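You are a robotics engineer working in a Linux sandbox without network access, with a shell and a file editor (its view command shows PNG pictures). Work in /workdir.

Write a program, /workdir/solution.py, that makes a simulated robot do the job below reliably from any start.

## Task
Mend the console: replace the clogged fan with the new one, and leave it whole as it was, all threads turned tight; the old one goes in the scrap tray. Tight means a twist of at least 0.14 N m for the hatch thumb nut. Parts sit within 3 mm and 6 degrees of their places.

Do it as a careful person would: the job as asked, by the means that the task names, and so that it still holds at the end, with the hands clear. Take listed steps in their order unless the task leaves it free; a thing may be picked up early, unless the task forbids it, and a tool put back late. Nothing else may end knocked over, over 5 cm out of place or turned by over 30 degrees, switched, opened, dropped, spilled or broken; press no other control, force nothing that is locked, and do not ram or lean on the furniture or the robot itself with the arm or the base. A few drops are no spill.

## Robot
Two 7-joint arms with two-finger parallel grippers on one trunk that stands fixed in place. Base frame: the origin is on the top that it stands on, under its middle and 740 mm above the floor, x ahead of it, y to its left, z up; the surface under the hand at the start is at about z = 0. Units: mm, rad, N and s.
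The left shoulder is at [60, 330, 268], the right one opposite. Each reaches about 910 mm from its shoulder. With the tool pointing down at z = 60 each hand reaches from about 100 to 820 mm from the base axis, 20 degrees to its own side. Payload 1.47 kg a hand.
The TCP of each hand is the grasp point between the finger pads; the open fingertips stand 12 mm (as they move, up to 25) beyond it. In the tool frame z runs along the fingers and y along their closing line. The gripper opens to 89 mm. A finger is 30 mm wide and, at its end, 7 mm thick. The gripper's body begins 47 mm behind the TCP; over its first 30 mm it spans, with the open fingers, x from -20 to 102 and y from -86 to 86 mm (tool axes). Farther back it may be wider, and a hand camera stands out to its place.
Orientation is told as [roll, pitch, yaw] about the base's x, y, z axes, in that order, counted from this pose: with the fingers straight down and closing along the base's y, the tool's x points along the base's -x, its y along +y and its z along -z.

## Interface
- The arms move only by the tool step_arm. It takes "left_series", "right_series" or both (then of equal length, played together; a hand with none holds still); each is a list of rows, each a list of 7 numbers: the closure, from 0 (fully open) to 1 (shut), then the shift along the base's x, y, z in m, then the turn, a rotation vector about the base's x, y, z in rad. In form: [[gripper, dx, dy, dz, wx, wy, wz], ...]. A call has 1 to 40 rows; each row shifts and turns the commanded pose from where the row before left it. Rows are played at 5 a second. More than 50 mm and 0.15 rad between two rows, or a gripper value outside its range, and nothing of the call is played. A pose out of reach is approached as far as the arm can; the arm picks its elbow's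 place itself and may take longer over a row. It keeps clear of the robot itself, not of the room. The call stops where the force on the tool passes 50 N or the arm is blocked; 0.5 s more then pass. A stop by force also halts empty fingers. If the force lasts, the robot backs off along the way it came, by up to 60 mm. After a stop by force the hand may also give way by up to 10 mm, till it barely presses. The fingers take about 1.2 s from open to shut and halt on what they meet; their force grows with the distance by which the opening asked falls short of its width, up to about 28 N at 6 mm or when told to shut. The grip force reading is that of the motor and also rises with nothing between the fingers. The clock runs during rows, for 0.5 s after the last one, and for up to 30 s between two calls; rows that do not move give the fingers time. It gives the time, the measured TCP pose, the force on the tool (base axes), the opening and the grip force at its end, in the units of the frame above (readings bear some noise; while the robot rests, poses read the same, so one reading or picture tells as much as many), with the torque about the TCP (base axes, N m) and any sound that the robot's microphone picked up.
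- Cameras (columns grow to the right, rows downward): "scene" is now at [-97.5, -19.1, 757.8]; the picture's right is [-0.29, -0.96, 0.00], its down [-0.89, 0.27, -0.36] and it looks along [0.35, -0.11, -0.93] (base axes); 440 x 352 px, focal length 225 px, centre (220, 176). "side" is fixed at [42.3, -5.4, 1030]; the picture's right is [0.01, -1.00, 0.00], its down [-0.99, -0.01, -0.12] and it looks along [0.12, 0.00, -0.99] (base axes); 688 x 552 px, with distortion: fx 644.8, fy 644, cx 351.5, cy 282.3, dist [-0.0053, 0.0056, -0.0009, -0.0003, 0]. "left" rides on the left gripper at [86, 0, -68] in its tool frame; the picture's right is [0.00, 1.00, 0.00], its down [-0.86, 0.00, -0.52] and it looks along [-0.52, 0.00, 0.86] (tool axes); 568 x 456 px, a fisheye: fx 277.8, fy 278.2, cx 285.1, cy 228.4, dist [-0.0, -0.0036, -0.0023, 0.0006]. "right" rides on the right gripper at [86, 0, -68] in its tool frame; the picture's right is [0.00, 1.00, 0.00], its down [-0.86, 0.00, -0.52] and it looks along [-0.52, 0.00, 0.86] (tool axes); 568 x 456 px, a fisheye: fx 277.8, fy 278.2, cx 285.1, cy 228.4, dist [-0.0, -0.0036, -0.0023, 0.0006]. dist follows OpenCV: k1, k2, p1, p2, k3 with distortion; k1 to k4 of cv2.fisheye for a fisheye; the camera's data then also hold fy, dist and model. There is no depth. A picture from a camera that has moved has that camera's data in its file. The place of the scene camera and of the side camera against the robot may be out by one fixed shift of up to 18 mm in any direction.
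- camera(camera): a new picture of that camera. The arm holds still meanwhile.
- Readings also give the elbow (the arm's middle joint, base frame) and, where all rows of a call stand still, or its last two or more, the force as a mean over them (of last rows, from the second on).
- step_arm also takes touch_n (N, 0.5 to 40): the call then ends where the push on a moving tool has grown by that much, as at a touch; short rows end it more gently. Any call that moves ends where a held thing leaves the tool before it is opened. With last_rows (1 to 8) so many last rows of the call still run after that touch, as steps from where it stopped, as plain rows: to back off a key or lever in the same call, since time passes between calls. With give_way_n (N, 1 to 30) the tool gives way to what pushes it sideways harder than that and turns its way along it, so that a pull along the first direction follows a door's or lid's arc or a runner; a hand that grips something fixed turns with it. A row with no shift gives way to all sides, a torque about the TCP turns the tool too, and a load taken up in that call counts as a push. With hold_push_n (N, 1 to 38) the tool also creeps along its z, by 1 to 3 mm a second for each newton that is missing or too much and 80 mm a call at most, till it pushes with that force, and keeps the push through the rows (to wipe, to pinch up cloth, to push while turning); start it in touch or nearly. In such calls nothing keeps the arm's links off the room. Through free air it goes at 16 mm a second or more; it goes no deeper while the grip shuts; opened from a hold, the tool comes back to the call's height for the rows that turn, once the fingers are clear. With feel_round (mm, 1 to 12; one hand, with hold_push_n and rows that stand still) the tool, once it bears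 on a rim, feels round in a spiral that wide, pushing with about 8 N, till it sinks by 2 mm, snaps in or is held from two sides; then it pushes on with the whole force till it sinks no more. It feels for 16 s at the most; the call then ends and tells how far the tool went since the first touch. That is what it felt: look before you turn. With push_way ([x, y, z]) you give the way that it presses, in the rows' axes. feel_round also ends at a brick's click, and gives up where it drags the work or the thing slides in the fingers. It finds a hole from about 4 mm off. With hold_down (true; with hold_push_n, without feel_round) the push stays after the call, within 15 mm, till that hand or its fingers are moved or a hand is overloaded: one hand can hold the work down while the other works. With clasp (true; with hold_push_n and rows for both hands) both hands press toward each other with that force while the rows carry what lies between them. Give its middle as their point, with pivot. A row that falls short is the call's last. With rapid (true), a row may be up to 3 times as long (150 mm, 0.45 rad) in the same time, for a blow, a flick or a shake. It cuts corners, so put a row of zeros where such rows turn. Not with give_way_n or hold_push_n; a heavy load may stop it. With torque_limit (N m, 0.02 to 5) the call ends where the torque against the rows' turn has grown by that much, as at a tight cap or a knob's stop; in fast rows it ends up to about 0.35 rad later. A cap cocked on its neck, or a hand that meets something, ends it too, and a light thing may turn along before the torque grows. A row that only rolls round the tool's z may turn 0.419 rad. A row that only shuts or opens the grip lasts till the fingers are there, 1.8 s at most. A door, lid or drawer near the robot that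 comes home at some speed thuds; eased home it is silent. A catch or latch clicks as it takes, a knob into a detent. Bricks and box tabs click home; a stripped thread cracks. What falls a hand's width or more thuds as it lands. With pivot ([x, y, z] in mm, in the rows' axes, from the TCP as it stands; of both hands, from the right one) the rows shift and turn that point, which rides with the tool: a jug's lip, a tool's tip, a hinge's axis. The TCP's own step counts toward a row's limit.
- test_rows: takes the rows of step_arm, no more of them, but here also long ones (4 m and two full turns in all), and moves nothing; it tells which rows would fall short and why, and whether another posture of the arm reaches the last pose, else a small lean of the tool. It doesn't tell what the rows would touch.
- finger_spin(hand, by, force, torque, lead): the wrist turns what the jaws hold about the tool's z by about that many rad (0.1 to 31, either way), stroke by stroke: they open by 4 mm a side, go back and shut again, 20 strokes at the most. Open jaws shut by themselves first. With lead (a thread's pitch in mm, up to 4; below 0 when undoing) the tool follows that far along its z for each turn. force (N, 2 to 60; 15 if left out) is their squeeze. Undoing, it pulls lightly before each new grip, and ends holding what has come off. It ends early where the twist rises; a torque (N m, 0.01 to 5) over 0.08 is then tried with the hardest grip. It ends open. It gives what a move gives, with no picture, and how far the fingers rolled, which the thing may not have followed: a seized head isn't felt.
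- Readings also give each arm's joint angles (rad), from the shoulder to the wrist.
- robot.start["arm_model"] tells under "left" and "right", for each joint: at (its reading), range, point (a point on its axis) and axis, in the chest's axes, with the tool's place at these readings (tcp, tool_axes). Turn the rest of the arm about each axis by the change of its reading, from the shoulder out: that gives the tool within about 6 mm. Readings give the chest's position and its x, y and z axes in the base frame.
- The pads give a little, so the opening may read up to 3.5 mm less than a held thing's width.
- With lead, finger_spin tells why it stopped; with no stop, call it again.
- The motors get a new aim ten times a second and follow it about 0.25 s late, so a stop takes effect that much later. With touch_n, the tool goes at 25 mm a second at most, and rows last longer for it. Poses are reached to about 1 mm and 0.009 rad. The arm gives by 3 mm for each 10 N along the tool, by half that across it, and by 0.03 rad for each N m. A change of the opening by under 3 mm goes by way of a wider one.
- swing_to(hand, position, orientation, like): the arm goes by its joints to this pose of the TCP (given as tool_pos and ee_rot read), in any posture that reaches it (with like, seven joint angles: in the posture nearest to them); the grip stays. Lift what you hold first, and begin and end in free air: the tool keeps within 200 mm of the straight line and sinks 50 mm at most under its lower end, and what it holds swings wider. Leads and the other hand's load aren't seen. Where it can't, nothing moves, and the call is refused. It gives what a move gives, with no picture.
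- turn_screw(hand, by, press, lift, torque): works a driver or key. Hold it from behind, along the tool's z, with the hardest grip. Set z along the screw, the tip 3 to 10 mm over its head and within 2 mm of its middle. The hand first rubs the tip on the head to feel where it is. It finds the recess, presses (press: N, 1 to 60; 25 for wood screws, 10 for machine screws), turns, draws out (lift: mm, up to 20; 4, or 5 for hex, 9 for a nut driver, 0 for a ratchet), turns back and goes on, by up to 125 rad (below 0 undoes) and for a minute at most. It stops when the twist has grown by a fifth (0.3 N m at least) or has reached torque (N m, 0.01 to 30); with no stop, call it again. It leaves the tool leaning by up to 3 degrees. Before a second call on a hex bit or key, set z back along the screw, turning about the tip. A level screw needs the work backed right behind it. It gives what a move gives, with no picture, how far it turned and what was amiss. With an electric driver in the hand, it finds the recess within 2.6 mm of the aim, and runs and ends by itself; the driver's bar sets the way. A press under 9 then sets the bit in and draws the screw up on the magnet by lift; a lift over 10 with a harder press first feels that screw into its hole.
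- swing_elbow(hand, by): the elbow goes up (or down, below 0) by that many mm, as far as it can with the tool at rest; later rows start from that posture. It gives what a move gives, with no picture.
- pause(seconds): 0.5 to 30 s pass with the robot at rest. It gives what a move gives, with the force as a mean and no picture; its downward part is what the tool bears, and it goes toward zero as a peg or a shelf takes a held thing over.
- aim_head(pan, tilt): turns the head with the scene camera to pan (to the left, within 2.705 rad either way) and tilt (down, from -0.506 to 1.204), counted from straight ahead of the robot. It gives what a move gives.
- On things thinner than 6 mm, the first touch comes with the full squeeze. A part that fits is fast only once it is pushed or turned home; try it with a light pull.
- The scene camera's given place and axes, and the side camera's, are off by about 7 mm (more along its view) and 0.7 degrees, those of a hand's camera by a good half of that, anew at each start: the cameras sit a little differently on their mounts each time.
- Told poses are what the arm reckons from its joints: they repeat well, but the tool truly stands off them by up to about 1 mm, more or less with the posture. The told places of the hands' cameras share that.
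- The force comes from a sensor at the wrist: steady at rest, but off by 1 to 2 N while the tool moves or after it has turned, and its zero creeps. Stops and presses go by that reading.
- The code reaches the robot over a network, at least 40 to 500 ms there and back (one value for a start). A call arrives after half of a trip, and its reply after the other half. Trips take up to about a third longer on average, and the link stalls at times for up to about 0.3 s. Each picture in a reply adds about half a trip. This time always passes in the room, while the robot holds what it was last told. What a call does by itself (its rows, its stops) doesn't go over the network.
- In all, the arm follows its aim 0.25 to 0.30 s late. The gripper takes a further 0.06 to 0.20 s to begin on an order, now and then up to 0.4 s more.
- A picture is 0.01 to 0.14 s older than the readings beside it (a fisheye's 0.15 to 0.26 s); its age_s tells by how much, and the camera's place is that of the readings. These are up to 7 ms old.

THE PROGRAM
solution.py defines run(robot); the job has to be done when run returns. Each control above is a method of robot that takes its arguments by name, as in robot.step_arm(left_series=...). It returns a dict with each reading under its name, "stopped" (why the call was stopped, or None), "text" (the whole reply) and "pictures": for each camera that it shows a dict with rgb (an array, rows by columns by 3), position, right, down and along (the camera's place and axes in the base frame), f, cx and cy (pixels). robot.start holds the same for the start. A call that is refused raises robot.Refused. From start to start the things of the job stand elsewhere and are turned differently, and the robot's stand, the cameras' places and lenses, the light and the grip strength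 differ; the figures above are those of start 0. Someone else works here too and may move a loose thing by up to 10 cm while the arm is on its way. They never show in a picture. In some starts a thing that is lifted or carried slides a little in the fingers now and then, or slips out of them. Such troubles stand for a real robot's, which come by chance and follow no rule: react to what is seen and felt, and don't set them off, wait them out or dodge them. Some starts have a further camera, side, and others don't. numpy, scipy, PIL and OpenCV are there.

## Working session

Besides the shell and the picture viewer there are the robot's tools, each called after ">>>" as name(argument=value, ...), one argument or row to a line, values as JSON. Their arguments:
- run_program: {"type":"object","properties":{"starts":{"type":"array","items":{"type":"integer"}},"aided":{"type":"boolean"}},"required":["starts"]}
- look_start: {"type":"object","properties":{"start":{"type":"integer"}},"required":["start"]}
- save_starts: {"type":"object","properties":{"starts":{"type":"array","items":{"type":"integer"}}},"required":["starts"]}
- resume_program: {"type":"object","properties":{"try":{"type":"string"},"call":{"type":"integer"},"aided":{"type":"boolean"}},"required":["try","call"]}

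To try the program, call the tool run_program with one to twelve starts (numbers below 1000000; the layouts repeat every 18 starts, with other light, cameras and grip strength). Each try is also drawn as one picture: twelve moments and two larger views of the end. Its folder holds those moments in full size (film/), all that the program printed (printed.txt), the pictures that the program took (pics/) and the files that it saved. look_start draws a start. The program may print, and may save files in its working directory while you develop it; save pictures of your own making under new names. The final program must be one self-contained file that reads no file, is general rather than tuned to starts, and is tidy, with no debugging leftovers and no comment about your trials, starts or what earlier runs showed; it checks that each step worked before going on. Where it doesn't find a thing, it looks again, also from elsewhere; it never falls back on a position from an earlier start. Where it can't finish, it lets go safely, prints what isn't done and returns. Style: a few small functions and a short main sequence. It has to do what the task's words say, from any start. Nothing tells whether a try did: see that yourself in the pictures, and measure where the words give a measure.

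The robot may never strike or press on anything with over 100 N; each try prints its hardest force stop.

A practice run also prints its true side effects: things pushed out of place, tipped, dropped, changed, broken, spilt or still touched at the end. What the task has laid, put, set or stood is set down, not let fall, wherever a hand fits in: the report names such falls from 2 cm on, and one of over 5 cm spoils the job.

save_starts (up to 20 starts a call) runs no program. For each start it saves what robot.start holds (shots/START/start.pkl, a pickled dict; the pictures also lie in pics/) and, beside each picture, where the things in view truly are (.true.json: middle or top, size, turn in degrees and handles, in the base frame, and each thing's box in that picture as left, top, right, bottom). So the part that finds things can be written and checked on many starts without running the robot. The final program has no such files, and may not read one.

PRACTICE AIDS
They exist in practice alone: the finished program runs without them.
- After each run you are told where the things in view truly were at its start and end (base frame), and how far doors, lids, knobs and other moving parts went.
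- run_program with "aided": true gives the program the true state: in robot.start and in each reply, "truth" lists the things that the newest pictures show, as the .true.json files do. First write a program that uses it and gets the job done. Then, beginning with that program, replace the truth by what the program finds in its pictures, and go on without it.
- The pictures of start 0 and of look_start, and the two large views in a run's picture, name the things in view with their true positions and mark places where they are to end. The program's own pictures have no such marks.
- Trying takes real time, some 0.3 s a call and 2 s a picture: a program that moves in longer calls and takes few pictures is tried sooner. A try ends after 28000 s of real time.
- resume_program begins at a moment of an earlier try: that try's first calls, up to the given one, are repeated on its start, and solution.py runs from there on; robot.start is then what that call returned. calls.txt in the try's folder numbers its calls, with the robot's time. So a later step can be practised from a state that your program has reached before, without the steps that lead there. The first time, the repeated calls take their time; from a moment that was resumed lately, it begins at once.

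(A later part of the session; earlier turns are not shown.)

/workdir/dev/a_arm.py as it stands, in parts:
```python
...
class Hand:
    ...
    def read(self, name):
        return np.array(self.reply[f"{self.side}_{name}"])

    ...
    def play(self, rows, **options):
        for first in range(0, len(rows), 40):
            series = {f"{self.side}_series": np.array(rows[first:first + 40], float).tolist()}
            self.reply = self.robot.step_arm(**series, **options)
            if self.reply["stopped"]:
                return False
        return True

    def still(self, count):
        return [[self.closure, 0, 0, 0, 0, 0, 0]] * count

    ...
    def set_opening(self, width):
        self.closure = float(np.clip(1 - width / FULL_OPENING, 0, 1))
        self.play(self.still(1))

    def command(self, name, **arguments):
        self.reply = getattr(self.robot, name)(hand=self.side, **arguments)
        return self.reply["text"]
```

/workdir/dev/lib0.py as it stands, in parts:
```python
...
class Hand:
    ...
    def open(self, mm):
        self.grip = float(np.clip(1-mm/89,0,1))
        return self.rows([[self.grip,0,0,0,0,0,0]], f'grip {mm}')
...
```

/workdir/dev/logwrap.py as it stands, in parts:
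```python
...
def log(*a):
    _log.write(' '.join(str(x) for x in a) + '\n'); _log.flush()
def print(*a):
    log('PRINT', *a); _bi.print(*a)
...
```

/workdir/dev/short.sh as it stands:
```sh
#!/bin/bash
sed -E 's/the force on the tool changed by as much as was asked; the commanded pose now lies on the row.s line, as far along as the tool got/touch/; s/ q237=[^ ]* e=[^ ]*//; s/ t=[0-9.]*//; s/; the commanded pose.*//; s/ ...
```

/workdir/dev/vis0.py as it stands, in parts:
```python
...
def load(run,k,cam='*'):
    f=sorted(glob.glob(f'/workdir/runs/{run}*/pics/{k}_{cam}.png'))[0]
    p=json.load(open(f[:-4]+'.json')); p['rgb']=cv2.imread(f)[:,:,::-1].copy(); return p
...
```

```bash
cd /workdir; echo S2; dev/short.sh runs/017_start2/log.txt | grep -E "^#(4[7-9]|5[0-5]) " | cut -c1-170; echo S4;  dev/short.sh runs/017_start4/log.txt | grep -E "^#(4[7-9]|5[0-9]) " | cut -c1-170; echo S10; dev/short.sh runs/017_start10/log.txt | grep -B16 -m1 "^TIGHT" | cut -c1-170;  dev/short.sh runs/017_start10/log.txt | grep -B17 -m2 "^TIGHT" | tail -18| cut -c1-170
```

```text
S2
#47 l 1r c0.64 d=[0.0,0.0,0.0]  p=[286.7,69.9,105.5] r=[0.002,-0.01,-1.342] F=[0.7,0.1,0.6] T=[0.0,0.12,-0.01] w=32.3
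#48 l 13r c0.64 d=[0.3,0.1,3.1]  p=[288.2,73.2,111.0] r=[0.002,-0.002,-0.358] F=[-0.2,0.1,-0.1] T=[-0.01,-0.02,0.0] w=32.3
#49 l 1r c1.00 d=[0.0,0.0,0.0]  p=[287.2,70.3,111.3] r=[-0.002,-0.005,-0.363] F=[-2.8,-7.0,0.0] T=[-0.08,0.03,-0.03] w=21.7
#50 l 13r c1.00 d=[-0.2,-0.3,-1.9]  p=[286.9,70.0,112.1] r=[0.002,-0.011,-1.346] F=[-3.6,-5.2,4.4] T=[-0.19,0.29,-0.02] w=21.7
#51 l 2r c1.00 d=[0.0,0.0,0.0]  p=[286.9,70.0,112.1] r=[0.002,-0.011,-1.346] F=[-3.6,-5.4,4.1] T=[-0.19,0.3,-0.02] w=21.7
#52 l 3r c1.00 d=[0.0,0.0,-0.2]  p=[287.0,70.1,112.1] r=[-0.002,-0.009,-1.342] F=[-3.7,-5.8,4.6] T=[-0.14,0.17,-0.01] w=21.7
#53 l 6r c1.00 d=[0.0,0.0,15.0]  p=[285.8,72.6,117.5] r=[-0.007,-0.002,-1.34] F=[0.6,-7.8,-14.7] T=[-0.12,0.07,-0.03] w=21.3
#54 PIC
#55 l 33r c1.00 d=[121.2,292.4,-70.0]  p=[409.8,368.4,108.5] r=[0.007,-0.007,1.573] F=[-2.9,-1.7,-4.2] T=[0.03,0.02,0.0] w=21.3 | stops so far: 1, the hardest at 50 N / s
S4
#47 l 13r c1.00 d=[0.2,-0.5,1.1]  p=[286.8,119.9,109.2] r=[-0.003,-0.005,-1.236] F=[-3.9,-2.2,0.9] T=[-0.08,-0.39,-0.03] w=21.6
#48 l 2r c1.00 d=[0.0,0.0,0.0]  p=[286.8,120.0,109.2] r=[-0.003,-0.005,-1.236] F=[-3.9,-2.1,1.0] T=[-0.1,-0.39,-0.03] w=21.6
#49 l 3r c1.00 d=[0.0,0.0,2.7]  p=[286.8,120.0,109.2] r=[-0.003,-0.005,-1.236] F=[-1.9,-4.1,-3.9] T=[-0.1,-0.43,-0.03] w=21.6
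#50 l 1r c1.00 d=[0.0,0.0,0.2]  p=[286.8,120.0,109.2] r=[-0.003,-0.005,-1.236] F=[-1.9,-4.2,-3.9] T=[-0.07,-0.43,-0.03] w=21.6
#51 l 1r c0.64 d=[0.0,0.0,0.0]  p=[286.9,119.9,109.2] r=[-0.003,-0.005,-1.232] F=[-2.4,0.3,0.7] T=[-0.02,-0.38,-0.01] w=31.6
#52 l 13r c0.64 d=[0.1,0.1,0.2]  p=[286.8,120.7,112.7] r=[0.0,-0.008,-0.271] F=[0.0,-0.1,0.4] T=[0.02,0.01,-0.01] w=31.6
#53 l 1r c1.00 d=[0.0,0.0,0.0]  p=[286.8,120.4,112.6] r=[0.0,-0.007,-0.267] F=[-0.2,-1.3,0.3] T=[0.02,0.01,-0.03] w=21.6
#54 l 13r c1.00 d=[0.2,-0.4,-2.3]  p=[287.1,120.1,112.9] r=[-0.007,-0.002,-1.232] F=[-8.2,2.1,10.8] T=[-0.03,-0.33,-0.02] w=21.6
#55 l 2r c1.00 d=[0.0,0.0,0.0]  p=[287.1,120.1,112.9] r=[-0.005,-0.002,-1.232] F=[-7.4,1.5,10.0] T=[-0.04,-0.3,-0.01] w=21.6
#56 l 3r c1.00 d=[0.0,0.0,-0.1]  p=[287.1,120.1,112.9] r=[-0.005,-0.002,-1.231] F=[-7.3,1.4,10.1] T=[-0.02,-0.28,-0.01] w=21.6
#57 l 6r c1.00 d=[0.0,0.0,15.0]  p=[286.7,120.7,125.0] r=[-0.003,-0.002,-1.237] F=[-2.5,0.4,0.4] T=[-0.03,-0.39,-0.01] w=21.6
#58 PIC
#59 l 33r c1.00 d=[120.3,294.3,-77.5]  p=[369.0,320.5,134.5] r=[0.007,-0.002,2.69] F=[-3.8,0.6,1.2] T=[-0.05,-0.61,0.0] w=0.0 | heard: thud / stopped in row 20: the held 
S10
#305 l 13r c0.64 d=[0.4,-0.5,0.7]  p=[238.0,119.6,105.3] r=[0.005,0.002,-1.349] F=[0.1,-0.1,0.1] T=[0.03,0.03,0.01] w=31.7
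#306 l 1r c1.00 d=[0.0,0.0,0.0]  p=[236.9,119.4,105.2] r=[0.0,0.002,-1.355] F=[-3.5,-1.0,0.5] T=[0.04,0.08,0.01] w=21.6
#307 l 13r c1.00 d=[0.1,0.6,-1.7] {'torque_limit': 0.1} p=[236.6,119.9,105.0] r=[-0.002,0.001,-2.11] F=[-0.9,2.3,0.7] T=[-0.1,-0.16,-0.13] w=21.3 | stopped in row 3: the 
#308 l 2r c1.00 d=[0.0,0.0,0.0]  p=[236.6,119.9,105.0] r=[-0.002,0.004,-2.107] F=[-0.6,2.6,1.5] T=[-0.19,-0.15,0.07] w=21.3
#309 l 3r c1.00 d=[0.0,0.0,0.0]  p=[236.6,119.9,105.0] r=[-0.002,0.003,-2.124] F=[0.3,-0.4,0.4] T=[0.01,-0.02,0.09] w=21.3
#310 l 3r c1.00 d=[0.0,0.0,0.0]  p=[236.6,119.8,105.0] r=[-0.002,0.003,-2.146] F=[-2.0,2.6,2.2] T=[-0.2,-0.3,0.06] w=21.3
#311 l 3r c1.00 d=[0.0,0.0,0.0]  p=[236.5,119.9,105.0] r=[-0.001,0.004,-2.168] F=[-1.7,1.4,1.7] T=[-0.26,-0.2,0.13] w=21.3
#312 l 3r c1.00 d=[0.0,0.0,0.0]  p=[236.6,119.9,104.9] r=[-0.002,0.002,-2.183] F=[-2.0,2.1,1.8] T=[-0.19,-0.3,0.05] w=21.6
#313 l 3r c1.00 d=[0.0,0.0,0.0]  p=[236.5,119.9,104.9] r=[-0.002,0.002,-2.208] F=[-0.2,-0.7,0.3] T=[-0.02,-0.06,0.11] w=21.6
#314 l 3r c1.00 d=[0.0,0.0,0.0]  p=[236.5,119.9,104.9] r=[-0.002,0.002,-2.226] F=[-2.4,2.0,2.9] T=[-0.28,-0.25,0.12] w=21.6
#315 l 3r c1.00 d=[0.0,0.0,0.0]  p=[236.5,119.9,104.9] r=[-0.002,0.001,-2.244] F=[-0.4,0.3,0.4] T=[-0.05,-0.12,0.08] w=21.6
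#316 l 3r c1.00 d=[0.0,0.0,0.0]  p=[236.5,119.9,104.9] r=[-0.001,0.004,-2.265] F=[-2.2,2.5,2.5] T=[-0.17,-0.32,0.14] w=21.6
#317 l 3r c1.00 d=[0.0,0.0,0.0]  p=[236.5,119.9,104.9] r=[-0.001,0.002,-2.283] F=[-2.3,2.7,2.6] T=[-0.25,-0.29,0.16] w=21.6
#318 l 3r c1.00 d=[0.0,0.0,0.0]  p=[236.5,119.9,104.8] r=[0.0,0.002,-2.302] F=[-0.3,-0.3,0.7] T=[-0.17,-0.04,0.19] w=21.6
#319 l 3r c1.00 d=[0.0,0.0,0.0]  p=[236.5,119.9,104.8] r=[-0.002,0.002,-2.327] F=[-1.0,1.3,0.5] T=[-0.08,-0.23,0.07] w=21.6
#320 l 3r c1.00 d=[0.0,0.0,0.0]  p=[236.6,120.2,104.8] r=[-0.002,0.002,-2.342] F=[-0.1,-0.6,0.2] T=[0.03,-0.1,0.21] w=21.6
TIGHT 7 None 0.13999999999999999
#321 l 1r c0.64 d=[0.0,0.0,0.0]  p=[236.6,120.1,104.7] r=[-0.002,0.002,-2.347] F=[-1.1,1.3,0.4] T=[-0.2,-0.18,0.0] w=31.7
#322 l 3r c0.64 d=[0.4,-0.1,-1.2]  p=[237.0,119.1,103.9] r=[-0.002,0.002,-1.358] F=[-0.2,0.0,0.2] T=[0.0,-0.03,0.01] w=31.7
#323 l 1r c1.00 d=[0.0,0.0,0.0]  p=[237.3,119.0,104.1] r=[-0.002,0.002,-1.361] F=[0.8,0.4,0.2] T=[-0.07,-0.01,0.06] w=21.6
#324 l 13r c1.00 d=[-0.3,1.0,-0.6] {'torque_limit': 0.1} p=[236.7,120.3,103.5] r=[-0.001,0.003,-1.387] F=[0.9,2.6,0.1] T=[-0.03,0.13,-0.04] w=21.6 | stopped in row 2: the
#325 l 2r c1.00 d=[0.0,0.0,0.0]  p=[236.7,120.3,103.5] r=[-0.001,0.005,-1.386] F=[0.6,2.8,0.0] T=[0.04,0.09,-0.05] w=21.6
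#326 l 3r c1.00 d=[0.0,0.0,0.0]  p=[236.7,120.1,103.5] r=[-0.002,0.007,-1.4] F=[0.3,2.6,0.1] T=[0.04,0.01,0.08] w=21.6
#327 l 3r c1.00 d=[0.0,0.0,0.0]  p=[236.7,120.0,103.5] r=[-0.001,0.007,-1.421] F=[-0.1,3.1,0.2] T=[-0.02,0.01,0.05] w=21.6
#328 l 3r c1.00 d=[0.0,0.0,0.0]  p=[236.7,119.9,103.5] r=[-0.002,0.007,-1.442] F=[-0.5,2.9,0.2] T=[-0.02,0.01,0.07] w=21.6
#329 l 3r c1.00 d=[0.0,0.0,0.0]  p=[236.8,119.5,103.5] r=[-0.002,0.006,-1.466] F=[-0.3,3.1,0.0] T=[-0.03,0.0,0.09] w=21.6
#330 l 3r c1.00 d=[0.0,0.0,0.0]  p=[236.9,119.3,103.5] r=[-0.002,0.007,-1.482] F=[0.3,3.0,0.3] T=[0.01,0.09,0.03] w=21.6
#331 l 3r c1.00 d=[0.0,0.0,0.0]  p=[236.8,119.4,103.5] r=[0.0,-0.002,-1.503] F=[-0.8,0.7,0.1] T=[-0.01,-0.19,-0.08] w=21.6
#332 l 3r c1.00 d=[0.0,0.0,0.0]  p=[236.8,119.4,103.5] r=[0.0,-0.002,-1.518] F=[-0.1,0.6,0.1] T=[-0.03,-0.15,0.01] w=21.3
#333 l 3r c1.00 d=[0.0,0.0,0.0]  p=[236.8,119.4,103.6] r=[0.0,0.004,-1.539] F=[1.1,-0.3,-0.2] T=[-0.05,0.14,0.06] w=21.3
#334 l 3r c1.00 d=[0.0,0.0,0.0]  p=[236.8,119.4,103.6] r=[-0.002,0.005,-1.558] F=[-0.6,3.0,0.3] T=[-0.01,0.02,0.1] w=21.3
#335 l 3r c1.00 d=[0.0,0.0,0.0]  p=[236.8,119.3,103.6] r=[-0.002,0.005,-1.58] F=[-1.2,1.0,0.3] T=[-0.05,-0.23,0.03] w=21.3
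#336 l 3r c1.00 d=[0.0,0.0,0.0]  p=[236.7,119.3,103.6] r=[0.0,0.005,-1.6] F=[1.1,-1.2,-1.0] T=[0.0,0.1,0.07] w=21.3
#337 l 3r c1.00 d=[0.0,0.0,0.0]  p=[236.7,119.4,103.6] r=[0.0,0.005,-1.623] F=[0.3,-0.3,0.0] T=[0.02,-0.06,0.02] w=21.3
TIGHT 8 None 0.07
```

```bash
cd /workdir; cat > dev/a_exp4.py <<'EOF'

def run(robot):
    L=Hand(robot,'left'); L.closure=1
    def note():
        r=robot.camera(camera='left')
        y={t['name']:t['yaw'] for t in r['truth'] if t['name']!='hatch thumb nut' or t['centre'][1]>100 and t['centre'][2]>50}
        log('N hand %.1f nut %s hatch %s console %s'%(np.degrees(L.read('ee_rot')[2]),y.get('hatch thumb nut'),y.get('service hatch'),y.get('game console')),'T',L.read('ft_torque'),'F',L.read('contact_force'),L.read('width'),L.read('grasp_force'))
    note()
    L.play([[1,0,0,0,0,0,-0.1]]*5+L.still(3)); note()
    for i in range(16):
        L.play([[1,0,0,0,0,0,-0.05]]+L.still(4)); note()
    for i in range(2):
        L.command('pause',seconds=1) if 0 else L.play(L.still(5)); note()
    L.set_opening(32); note(); L.play([[L.closure,0,0,0,0,0,0.3]]*4); note()
    for t in (0.2,0.3):
        L.command('finger_spin',by=2,lead=1,torque=t,force=28); note()
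    L.set_opening(0); note()
    for i in range(10):
        L.play([[1,0,0,0,0,0,0.03]]+L.still(4)); note()
EOF
cat dev/a_arm.py dev/a_help.py dev/a_exp4.py dev/logwrap.py > solution.py; python3 - <<'EOF'
import json
for s in (7,4,13,1,12):
    print(s); seen={}
    for l in open(f'/workdir/runs/017_start{s}/meta.jsonl'):
        m=json.loads(l)
        for t in m['truth'] or []:
            if (s==7 and t['name'] in('clogged fan',)) or (s==1 and t['name']=='service hatch') or (s==12 and 'nut' in t['name'] and t['centre'][1]>380):
                k=(t['name'],tuple(np for np in t['centre']),t['yaw'],t['tilt'])
                if seen.get(t['name']) is None or sum(abs(a-b) for a,b in zip(seen[t['name']],t['centre']))>5: print('  ',m['n'],m['tag'],k); seen[t['name']]=t['centre']
EOF
```

```text
7
   132 hover filter ('clogged fan', (287.0, -5.0, 42.0), -90.0, 0)
   172 lifted old fan ('clogged fan', (287.0, -5.0, 71.0), -90.0, 0)
   174 high old fan ('clogged fan', (286.0, -6.0, 112.0), -90.0, 0)
   176 over tray ('clogged fan', (281.0, -38.0, 40.0), -78.0, 17)
   183 pushed fan ('clogged fan', (277.0, -41.0, 39.0), -90.0, 17)
4
13
1
   3 survey ('service hatch', (287.0, 95.0, 83.0), -90.0, 0)
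   125 lifted hatch ('service hatch', (287.0, 95.0, 114.0), -90.0, 0)
   127 before put hatch ('service hatch', (367.0, 350.0, 30.0), -90.0, 0)
   131 put hatch ('service hatch', (367.0, 350.0, 16.0), -90.0, 0)
   226 hover hatch ('service hatch', (320.0, 336.0, 16.0), -90.0, 0)
   228 hover hatch ('service hatch', (313.0, 333.0, 16.0), -90.0, 0)
12
   63 before put nut ('hatch thumb nut', (407.0, 465.0, 28.0), -25.0, 0)
   67 put nut ('hatch thumb nut', (407.0, 466.0, 15.0), -25.0, 0)
   258 hover nut ('hatch thumb nut', (324.0, 420.0, 15.0), 23.0, 0)
   268 lifted nut ('hatch thumb nut', (324.0, 421.0, 44.0), 23.0, 0)
```

>>> resume_program(
  try="017_start10",
  call=306,
  aided=true,
)

```text
start 10: the program ran to its end; ended at 759 s after 69 calls; force stops 0; side effects: gc nut0 is still touched; picture: runs/018_start10/film.png
truly, at the start (base frame, mm): new fan middle [262.0, 239.0, 14.0], turned -97.0 degrees; service hatch middle [237.0, 45.0, 83.0], turned -90.0 degrees; hatch thumb nut middle [237.0, 120.0, 85.0], turned -90.0 degrees; hatch thumb nut middle [237.0, -30.0, 85.0], turned -90.0 degrees; scrap tray top [207.0, -225.0, 10.0], turned -90.0 degrees; console leaflet middle [537.0, 82.0, 133.0], turned -98.0 degrees; beige kit board middle [262.0, 60.0, 3.0], turned -90.0 degrees; game console middle [237.0, 15.0, 47.0], turned -90.0 degrees; scrap tray middle [207.0, -225.0, 20.0], turned -90.0 degrees
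truly, at the end (base frame, mm): new fan middle [237.0, 45.0, 42.0], turned -90.0 degrees; dust filter middle [299.0, -246.0, 12.0], turned 178.0 degrees; service hatch middle [238.0, 46.0, 84.0], turned -90.0 degrees; hatch thumb nut middle [237.0, 120.0, 85.0], turned 101.0 degrees; hatch thumb nut middle [357.0, -146.0, 15.0], turned 0.0 degrees; clogged fan middle [207.0, -226.0, 18.0], turned -90.0 degrees; scrap tray top [206.0, -225.0, 10.0], turned -90.0 degrees; beige kit board middle [262.0, 60.0, 3.0], turned -90.0 degrees; game console middle [237.0, 15.0, 47.0], turned -90.0 degrees; console leaflet middle [537.0, 82.0, 133.0], turned -98.0 degrees; scrap tray middle [206.0, -225.0, 20.0], turned -90.0 degrees; mug middle [580.0, -400.0, 48.0], turned -50.0 degrees
```

```bash
cd /workdir; grep -E "^N |finger_spin" runs/018_start10/log.txt | sed -E 's/ q237=[^ ]* e=[^ ]*//' | cut -c1-330
```

```text
N hand -77.6 nut 155.0 hatch -90.0 console -90.0 T [0.04 0.08 0.01] F [-3.5 -1.   0.5] 21.6 27.4
N hand -105.9 nut 127.0 hatch -90.0 console -90.0 T [-0.08 -0.06  0.05] F [-7.2 -0.5  2.3] 21.6 27.8
N hand -109.0 nut 124.0 hatch -90.0 console -90.0 T [-0.08  0.11  0.04] F [-3.8 -0.6  1.2] 21.6 28.0
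N hand -111.8 nut 121.0 hatch -90.0 console -90.0 T [-0.05  0.04  0.03] F [-3.5 -0.3  0.8] 21.6 27.8
N hand -114.7 nut 118.0 hatch -90.0 console -90.0 T [-0.1   0.06  0.05] F [-3.5 -0.4  1.2] 21.6 28.3
N hand -117.5 nut 115.0 hatch -90.0 console -90.0 T [-0.12 -0.11  0.05] F [-4.4 -0.5  1. ] 21.6 27.4
N hand -120.4 nut 112.0 hatch -90.0 console -90.0 T [-0.15 -0.16  0.03] F [-4.8  0.7  1.9] 21.6 27.5
N hand -123.3 nut 109.0 hatch -90.0 console -90.0 T [-0.09 -0.02  0.05] F [-3.8  0.6  1.9] 21.6 27.5
N hand -126.1 nut 106.0 hatch -90.0 console -90.0 T [-0.16 -0.19  0.04] F [-4.9  0.5  1.7] 21.6 27.6
N hand -129.0 nut 104.0 hatch -90.0 console -90.0 T [-0.16  0.01  0.08] F [-4.7 -0.5  1.1] 21.6 27.8
N hand -131.6 nut 101.0 hatch -90.0 console -90.0 T [-0.16 -0.1   0.13] F [-4.3 -0.2  1. ] 21.6 28.3
N hand -134.6 nut 99.0 hatch -90.0 console -90.0 T [-0.18 -0.2   0.1 ] F [-4.2  1.5  2.2] 22.1 27.7
N hand -137.7 nut 99.0 hatch -90.0 console -90.0 T [-0.08  0.03  0.09] F [-3.7 -2.   0.1] 22.1 28.1
N hand -140.4 nut 98.0 hatch -90.0 console -90.0 T [-0.11 -0.08  0.13] F [-2.5  3.8  2. ] 22.1 28.1
N hand -143.3 nut 98.0 hatch -90.0 console -90.0 T [ 0.   -0.05  0.06] F [-4.1  4.1  1.9] 22.1 27.7
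N hand -145.9 nut 98.0 hatch -90.0 console -90.0 T [ 0.05 -0.12  0.02] F [-2.6  3.3  0.6] 22.1 28.1
N hand -148.8 nut 98.0 hatch -90.0 console -90.0 T [-0.14 -0.17  0.11] F [-2.3  3.9  0.3] 21.6 27.5
N hand -151.7 nut 98.0 hatch -90.0 console -90.0 T [-0.05 -0.14 -0.01] F [-3.7  0.6  0.3] 21.6 27.7
N hand -151.8 nut 98.0 hatch -90.0 console -90.0 T [-0.13 -0.21 -0.11] F [-4.2  1.3  0.4] 21.6 27.2
N hand -151.8 nut 98.0 hatch -90.0 console -90.0 T [-0.26 -0.17  0.04] F [-4.6  0.8  0.4] 21.6 28.4
N hand -151.8 nut 98.0 hatch -90.0 console -90.0 T [-0.12 -0.15  0.  ] F [-1.1  0.8  0.3] 32.5 0.0
N hand -83.1 nut 98.0 hatch -90.0 console -90.0 T [0. 0. 0.] F [0.  0.1 0.1] 32.5 0.2
#44 l finger_spin {'by': 2, 'lead': 1, 'torque': 0.2, 'force': 28} t=718.4 p=[237.4,120.1,103.7] r=[0.002,0.0,-1.667] F=[-0.1,0.1,0.4] T=[0.0,-0.02,0.0] w=33.3 | fingers rolled: 0.017 / strokes: 2 / stopped: the twist at the wrist rose to the torque asked for
N hand -95.5 nut 99.0 hatch -90.0 console -90.0 T [ 0.   -0.02  0.  ] F [-0.1  0.1  0.4] 33.3 0.0
#46 l finger_spin {'by': 2, 'lead': 1, 'torque': 0.3, 'force': 28} t=731.9 p=[237.5,120.4,103.2] r=[0.0,0.0,-1.867] F=[-0.7,0.3,0.1] T=[-0.05,-0.1,0.0] w=32.5 | fingers rolled: 0.017 / strokes: 2 / stopped: the twist at the wrist rose to the torque asked for
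N hand -107.0 nut 91.0 hatch -90.0 console -90.0 T [-0.05 -0.1   0.  ] F [-0.7  0.3  0.1] 32.5 0.0
N hand -106.9 nut 91.0 hatch -90.0 console -90.0 T [ 0.01 -0.17 -0.05] F [-0.7  0.8  0.5] 21.3 28.0
N hand -105.4 nut 91.0 hatch -90.0 console -90.0 T [0.04 0.07 0.  ] F [ 0.7 -1.9  0.2] 21.3 28.0
N hand -103.6 nut 91.0 hatch -90.0 console -90.0 T [ 0.    0.08 -0.04] F [ 0.8 -1.2  0.2] 21.3 28.3
N hand -101.8 nut 92.0 hatch -90.0 console -90.0 T [-0.04  0.11 -0.03] F [ 0.5 -1.   0.3] 21.3 27.3
N hand -100.2 nut 92.0 hatch -90.0 console -90.0 T [-0.11 -0.14 -0.04] F [-1.3  0.7  1.8] 21.3 27.7
N hand -98.5 nut 93.0 hatch -90.0 console -90.0 T [ 0.11  0.   -0.12] F [ 0.3 -0.9  0. ] 21.3 27.3
N hand -96.6 nut 95.0 hatch -90.0 console -90.0 T [-0.1  -0.09 -0.02] F [-1.2  0.6  1.6] 21.6 28.0
N hand -95.2 nut 96.0 hatch -90.0 console -90.0 T [-0.04 -0.2  -0.06] F [-1.4  1.2  2.1] 21.6 27.9
N hand -93.2 nut 98.0 hatch -90.0 console -90.0 T [ 0.03  0.13 -0.07] F [ 0.8 -0.7  0.1] 21.6 27.8
N hand -91.5 nut 100.0 hatch -90.0 console -90.0 T [-0.07  0.04  0.02] F [-0.2 -0.1  0.5] 21.6 27.8
N hand -89.9 nut 101.0 hatch -90.0 console -90.0 T [ 0.1   0.04 -0.09] F [ 1.  -1.5  0.1] 21.6 27.6
```

```bash
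cd /workdir; for s in 1 5 8 12; do echo $s $(grep -A3 "heard" runs/017_start$s/log.txt | grep -E "heard|pic " | sed -E 's/.*(heard: [a-z, ]*).*/\1/' | tr -s ' \n' ' '); done; cat > dev/data.py <<'EOF'
import json, glob, cv2, numpy as np
def metas(run):
    d=sorted(glob.glob(f'/workdir/runs/{run}'))[0]
    out=[json.loads(l) for l in open(d+'/meta.jsonl')]
    fs=sorted(glob.glob(d+'/pics/*_left.png'),key=lambda f:int(f.split('/')[-1].split('_')[0]))[-len(out):]
    for m,f in zip(out,fs): m['file']=f
    return out
def picture(m):
    p=json.load(open(m['file'][:-4]+'.json')); p['rgb']=cv2.imread(m['file'])[:,:,::-1].copy(); return p
def tagged(run,tag): return [m for m in metas(run) if m['tag']==tag]
def sheet(ims,cols,name='g',labels=None):
    ims=[np.ascontiguousarray(np.clip(i,0,255).astype(np.uint8)[:,:,::-1]) for i in ims]
    for i,l in zip(ims,labels or []): cv2.putText(i,str(l),(3,13),0,0.45,(0,255,255),1)
    while len(ims)%cols: ims.append(np.zeros_like(ims[0]))
    cv2.imwrite(f'/workdir/pics/{name}.png',np.vstack([np.hstack(ims[i:i+cols]) for i in range(0,len(ims),cols)]))
STARTS=[1,3,5,6,7,8,10,11,12]
EOF
python3 - <<'EOF'
import sys; sys.path.insert(0,'/workdir/dev')
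from data import *
ims=[];L=[]
for s in [1,2,3,4,5,6,7,8,10,11,12,13]:
    m=tagged(f'017_start{s}','survey')[1 if s%2 else 0]; ims.append(cv2.resize(picture(m)['rgb'],None,fx=.66,fy=.66,interpolation=cv2.INTER_AREA)); L.append(f"{s} {m['n']} {m['file'][-12:]}")
sheet(ims,4,labels=L)
EOF
```

```text
1 heard: pop pic gripped duct heard: snap pic pushed duct
5 heard: pop pic lifted duct heard: snap heard: pop pic pushed duct heard: snap pic seated filter
8 heard: pop pic lifted duct heard: snap pic pushed duct
12 heard: pop pic lifted duct heard: snap pic pushed duct
```

View /workdir/pics/g.png

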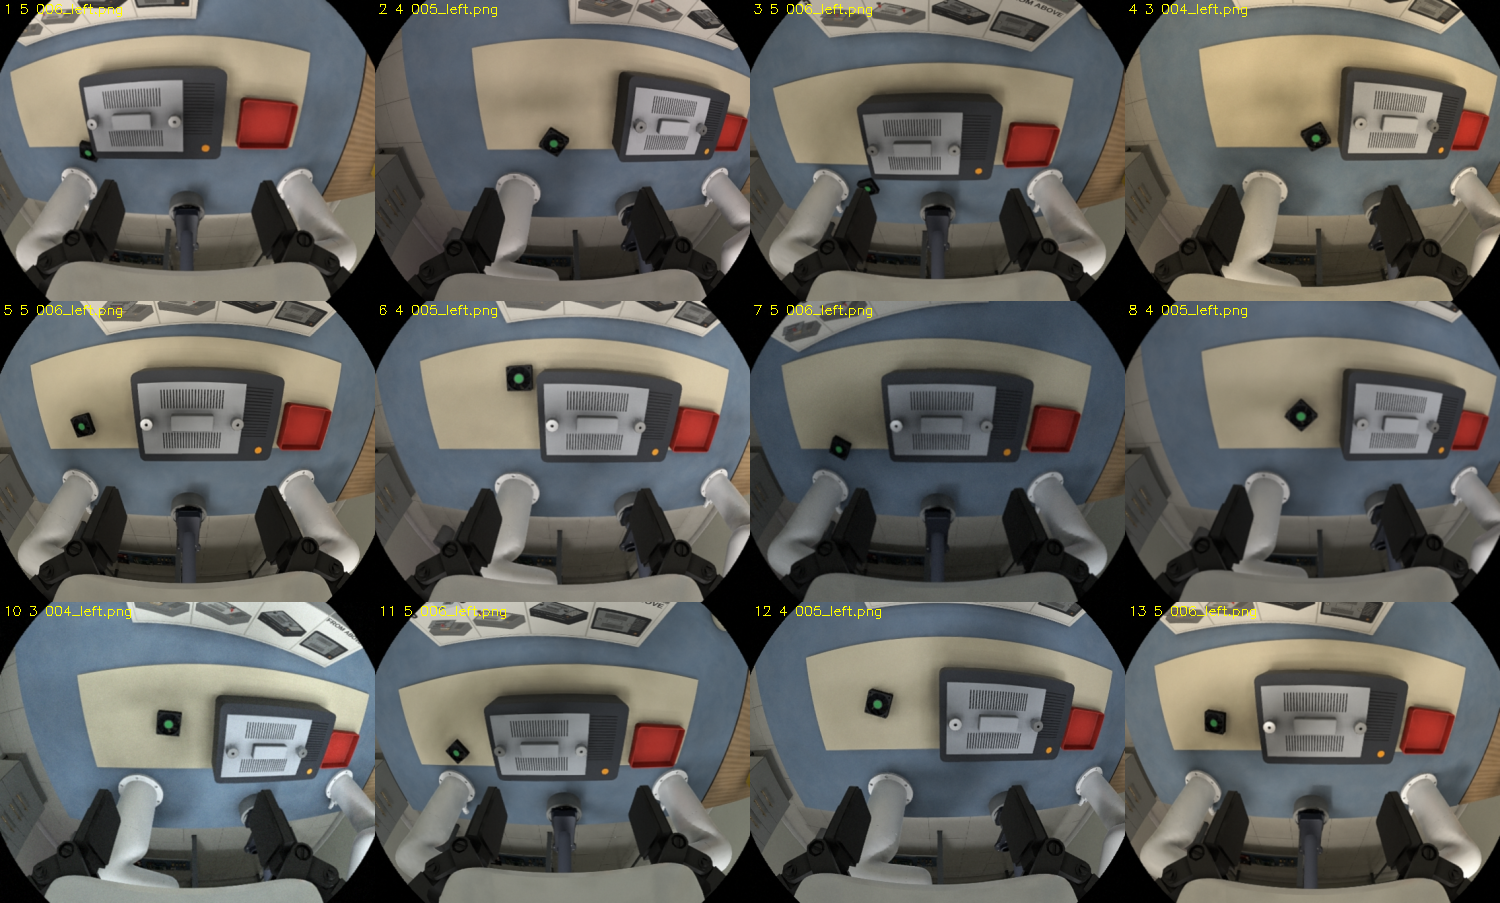

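```bash
cd /workdir; python3 - <<'EOF'
import sys; sys.path.insert(0,'/workdir/dev')
from data import *
ims=[];L=[]
def crop(m,c,h,k):
    im=picture(m)['rgb']; return cv2.resize(im[c[1]-h:c[1]+h,c[0]-h:c[0]+h],None,fx=k,fy=k,interpolation=cv2.INTER_CUBIC)
for s in [1,5,7,10,12]:
    r=f'017_start{s}'
    for tag,i,c in (('hover nut',0,(285,215)),('hover nut',1,(285,215)),('put nut',0,(285,215)),('lifted nut',0,(285,290)),('over seat nut',0,(285,290)),('hover nut',2,(285,215))):
        ims.append(crop(tagged(r,tag)[i],c,60,2)); L.append(f'{s} {tag}')
sheet(ims,6,labels=L)
ims=[];L=[]
for s,tag in ((5,'hover new fan'),(8,'over seat fan'),(10,'over seat fan'),(7,'over seat fan'),(12,'over seat hatch'),(12,'over seat duct')):
    m=tagged(f'017_start{s}',tag)[0]; ims.append(picture(m)['rgb'][:400,24:-24]); L.append(f'{s} {tag}')
sheet(ims,3,'g1',L)
EOF
```

```text
(no output)
```

View /workdir/pics/g.png

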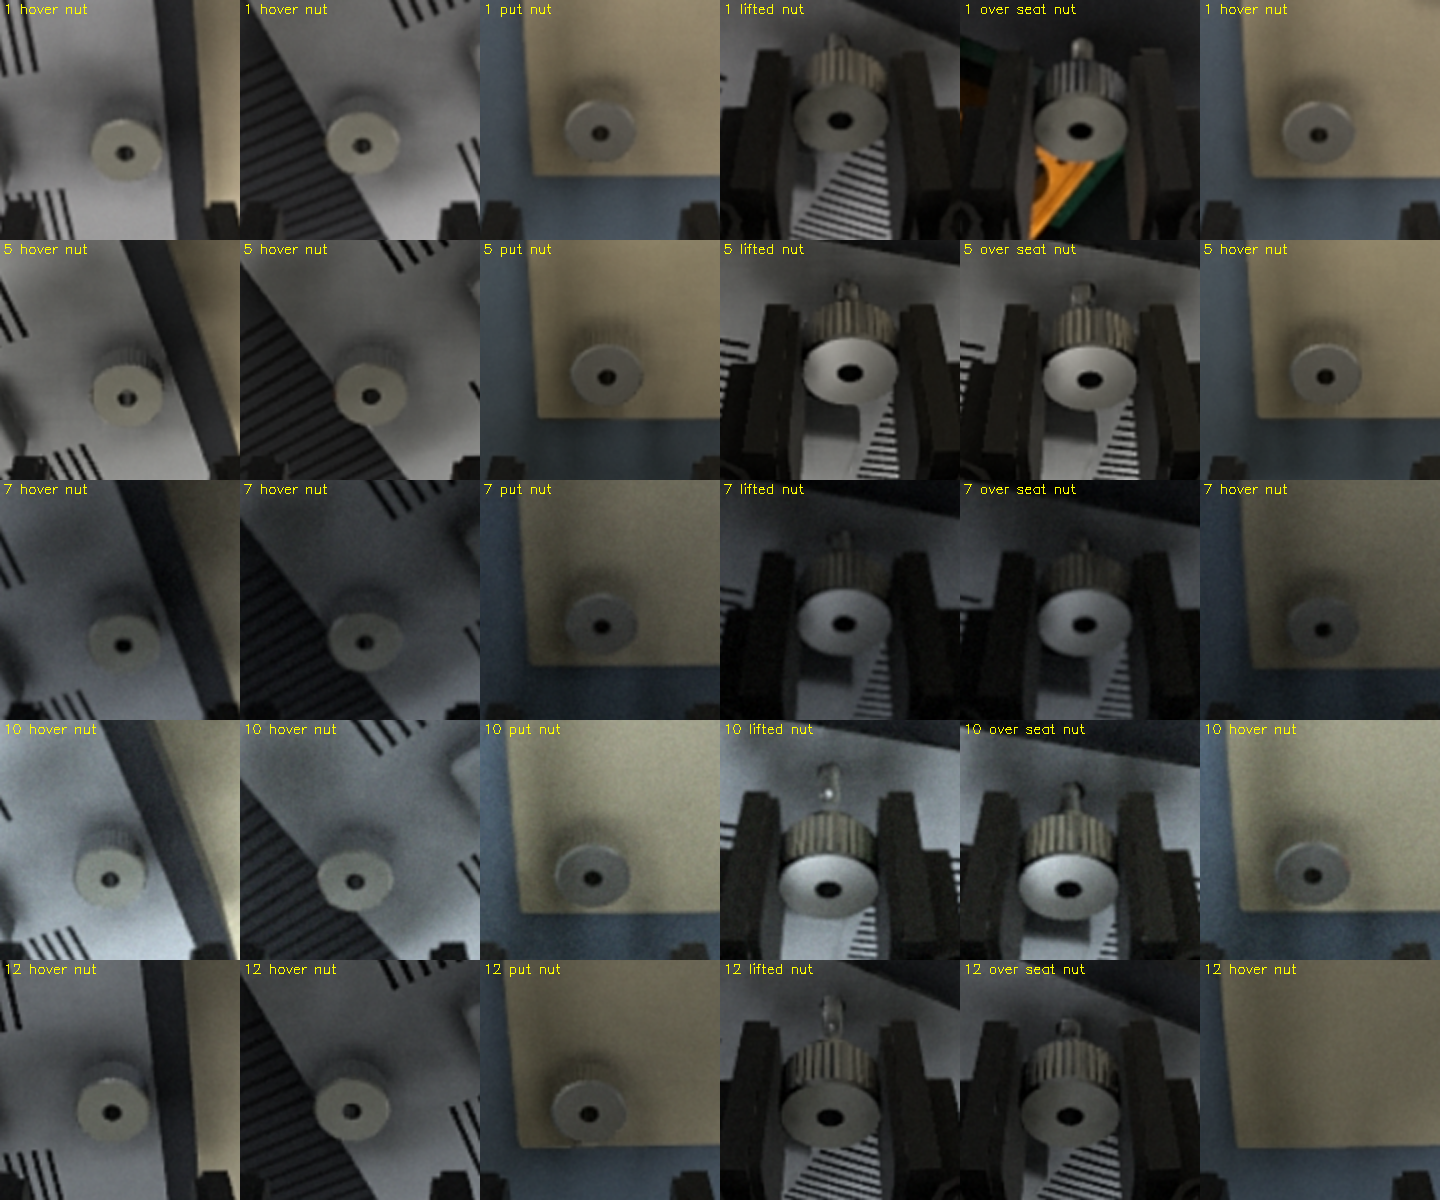

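View /workdir/pics/g1.png

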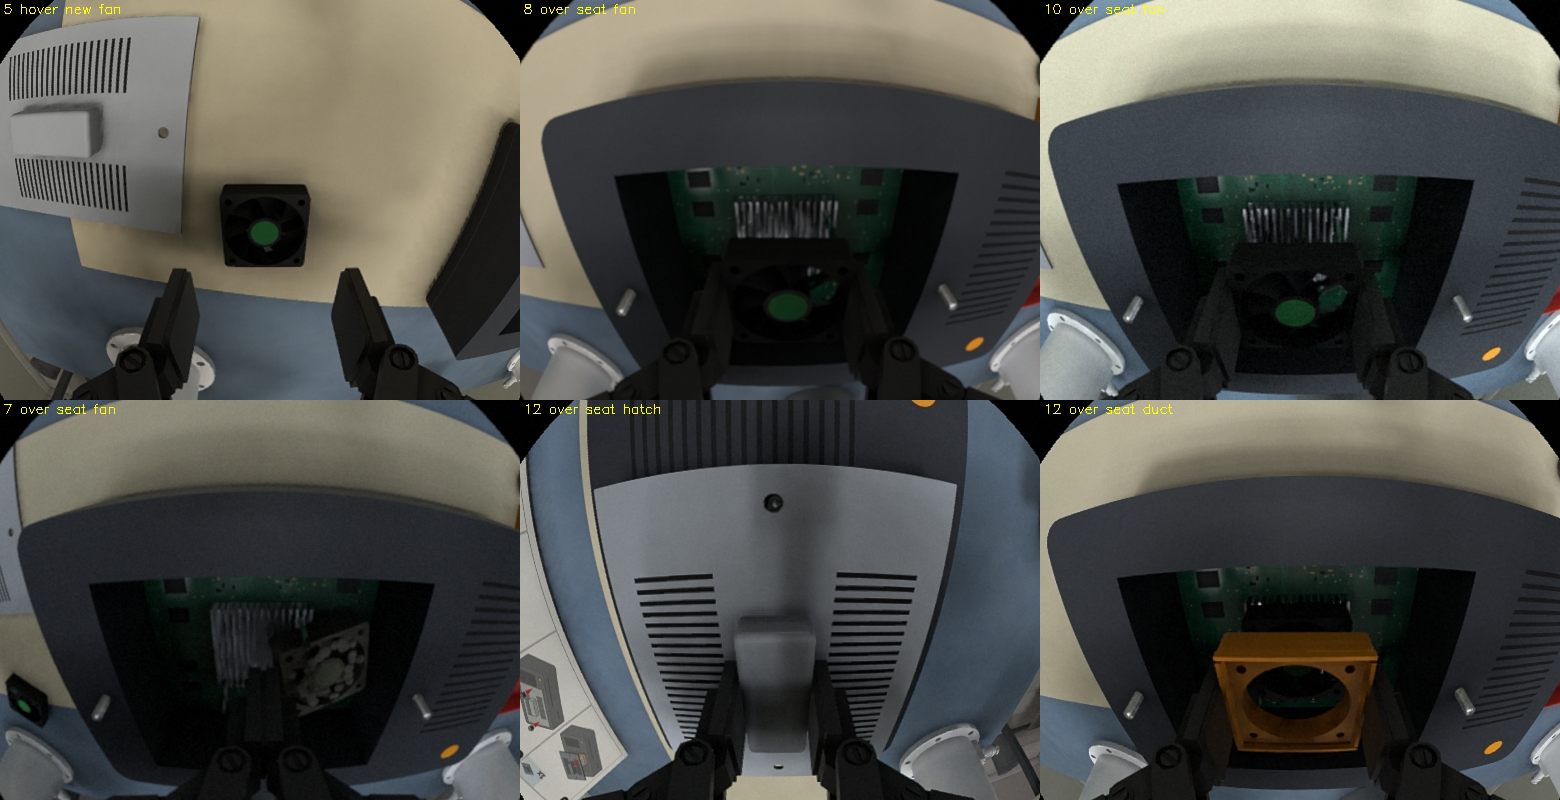

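```bash
cd /workdir; cat > dev/b_geo.py <<'EOF'
"""Mend the console: swap its clogged fan for the new one and close it up again.

The left hand does the work, guided by its own camera. Lengths are in mm and poses are
4 x 4 matrices in the base frame. A thing's origin is the middle of its underside.
"""
from dataclasses import dataclass
from functools import cache

import cv2
import numpy as np
from numpy.linalg import inv, norm
from scipy.optimize import least_squares
from scipy.spatial.transform import Rotation


# ---------------------------------------------------------------- poses

def frame(position=(0, 0, 0), turn=(0, 0, 0)):
    pose = np.eye(4)
    pose[:3, :3], pose[:3, 3] = Rotation.from_rotvec(turn).as_matrix(), position
    return pose


def spin(angle):
    return frame(turn=(0, 0, angle))


def raised(pose, height):
    return frame((0, 0, height)) @ pose


def at_height(pose, z):
    return raised(pose, z - pose[2, 3])


def turn_of(pose):
    return Rotation.from_matrix(pose[:3, :3]).as_rotvec()


def yaw_of(pose):
    return np.arctan2(pose[1, 0] - pose[0, 1], pose[0, 0] + pose[1, 1])


def tilt_of(pose):
    return np.arccos(min(pose[2, 2], 1.0))


def apply(pose, points):
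    return np.asarray(points) @ pose[:3, :3].T + pose[:3, 3]


def wrap(angle, period=2 * np.pi):
    return (angle + period / 2) % period - period / 2


def grid(xs, ys, zs):
    return np.stack(np.meshgrid(xs, ys, zs, indexing="ij"), -1).reshape(-1, 3).astype(float)

EOF
python3 - <<'EOF'
import sys; sys.path.insert(0,'/workdir/dev')
from data import *
exec(open('/workdir/dev/b_geo.py').read())
np.set_printoptions(precision=2,suppress=True,linewidth=200)
for s in (1,8):
    X=[]
    for m in metas(f'017_start{s}'):
        p=json.load(open(m['file'][:-4]+'.json')); st=m['state']
        C=frame(p['position'],Rotation.from_matrix(np.array([p['right'],p['down'],p['along']]).T).as_rotvec())
        H=frame(st['left_tool_pos'],Rotation.from_euler('xyz',st['left_ee_rot']).as_rotvec())
        M=inv(H)@C
        if not X: M0=M
        X.append(np.r_[M[:3,3],1000*turn_of(M@inv(M0))])
        if s==1 and m['tag'] in('survey','calib','put nut','put duct','hover hatch','put hatch'): print(m['tag'],X[-1],st['left_joint angles'])
    X=np.array(X); print(X.mean(0),X.std(0),X.min(0),X.max(0))
print(p.keys())
EOF
```

```text
survey [-87.28   0.77  67.78   0.     0.     0.  ] [0.262, -0.67, 0.155, 2.409, 0.094, 1.401, 0.361]
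survey [-86.9    0.75  67.8    0.04   0.34  -0.38] [0.325, -0.25, 0.525, 2.058, 0.133, 1.299, 0.805]
survey [-87.03   1.02  67.73  -0.64   0.24  -0.88] [0.881, 0.417, 0.328, 1.307, -0.136, 1.442, 1.206]
calib [-86.15  -1.03  67.94  -0.76   2.74   1.12] [0.717, -0.421, 0.082, 2.625, 0.045, 0.937, -1.979]
calib [-87.26  -0.23  67.78   0.1    1.05   0.37] [0.426, -0.445, 0.361, 2.615, 0.19, 0.956, -0.401]
calib [-86.96   1.1   67.67  -1.72  -1.2   -0.18] [0.115, -0.525, 0.656, 2.611, 0.377, 0.995, 1.15]
calib [-86.9    0.89  67.9    0.3    0.21  -1.25] [0.166, -0.445, 0.447, 2.606, 0.23, 0.955, 0.443]
put nut [-87.27  -0.75  67.59   0.08   1.65   0.31] [0.133, -0.113, -0.511, 2.566, -0.079, 0.681, -1.89]
put nut [-87.37  -0.62  67.57   0.69   1.27   0.59] [0.358, 0.499, 0.592, 1.874, -0.356, 0.876, -0.442]
hover hatch [-87.17  -0.72  67.79   0.58   2.23  -0.59] [0.445, -0.435, 0.347, 2.635, 0.188, 0.922, -0.929]
put hatch [-87.16  -0.34  67.87  -1.18   2.38   0.29] [0.105, -0.326, -0.182, 2.794, -0.094, 0.667, -1.567]
put duct [-87.54  -0.37  67.67  -0.52   1.51  -0.58] [0.702, 0.426, 0.3, 1.92, -0.155, 0.82, -0.489]
hover hatch [-87.2   -0.83  67.5    0.12   0.92   0.42] [0.286, -0.344, -0.379, 2.794, -0.201, 0.67, -1.487]
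hover hatch [-87.4   -0.6   67.56  -0.12   0.2    0.47] [0.25, -0.545, -0.319, 2.937, -0.251, 0.737, -1.412]
[-87.     0.01  67.73  -0.7    0.86  -0.09] [0.52 0.66 0.17 1.11 1.11 0.68] [-87.54  -1.03  67.33  -3.64  -1.2   -1.42] [-85.44   1.1   68.13   1.28   3.04   1.34]
[-86.12   0.1   67.75   0.12  -0.16  -0.46] [0.57 0.72 0.15 1.11 1.08 0.71] [-87.63  -1.14  67.36  -2.47  -1.78  -4.63] [-85.48   1.14  68.13   2.13   3.46   1.09]
dict_keys(['position', 'right', 'down', 'along', 'f', 'cx', 'cy', 'fy', 'dist', 'model', 'age_s'])
```

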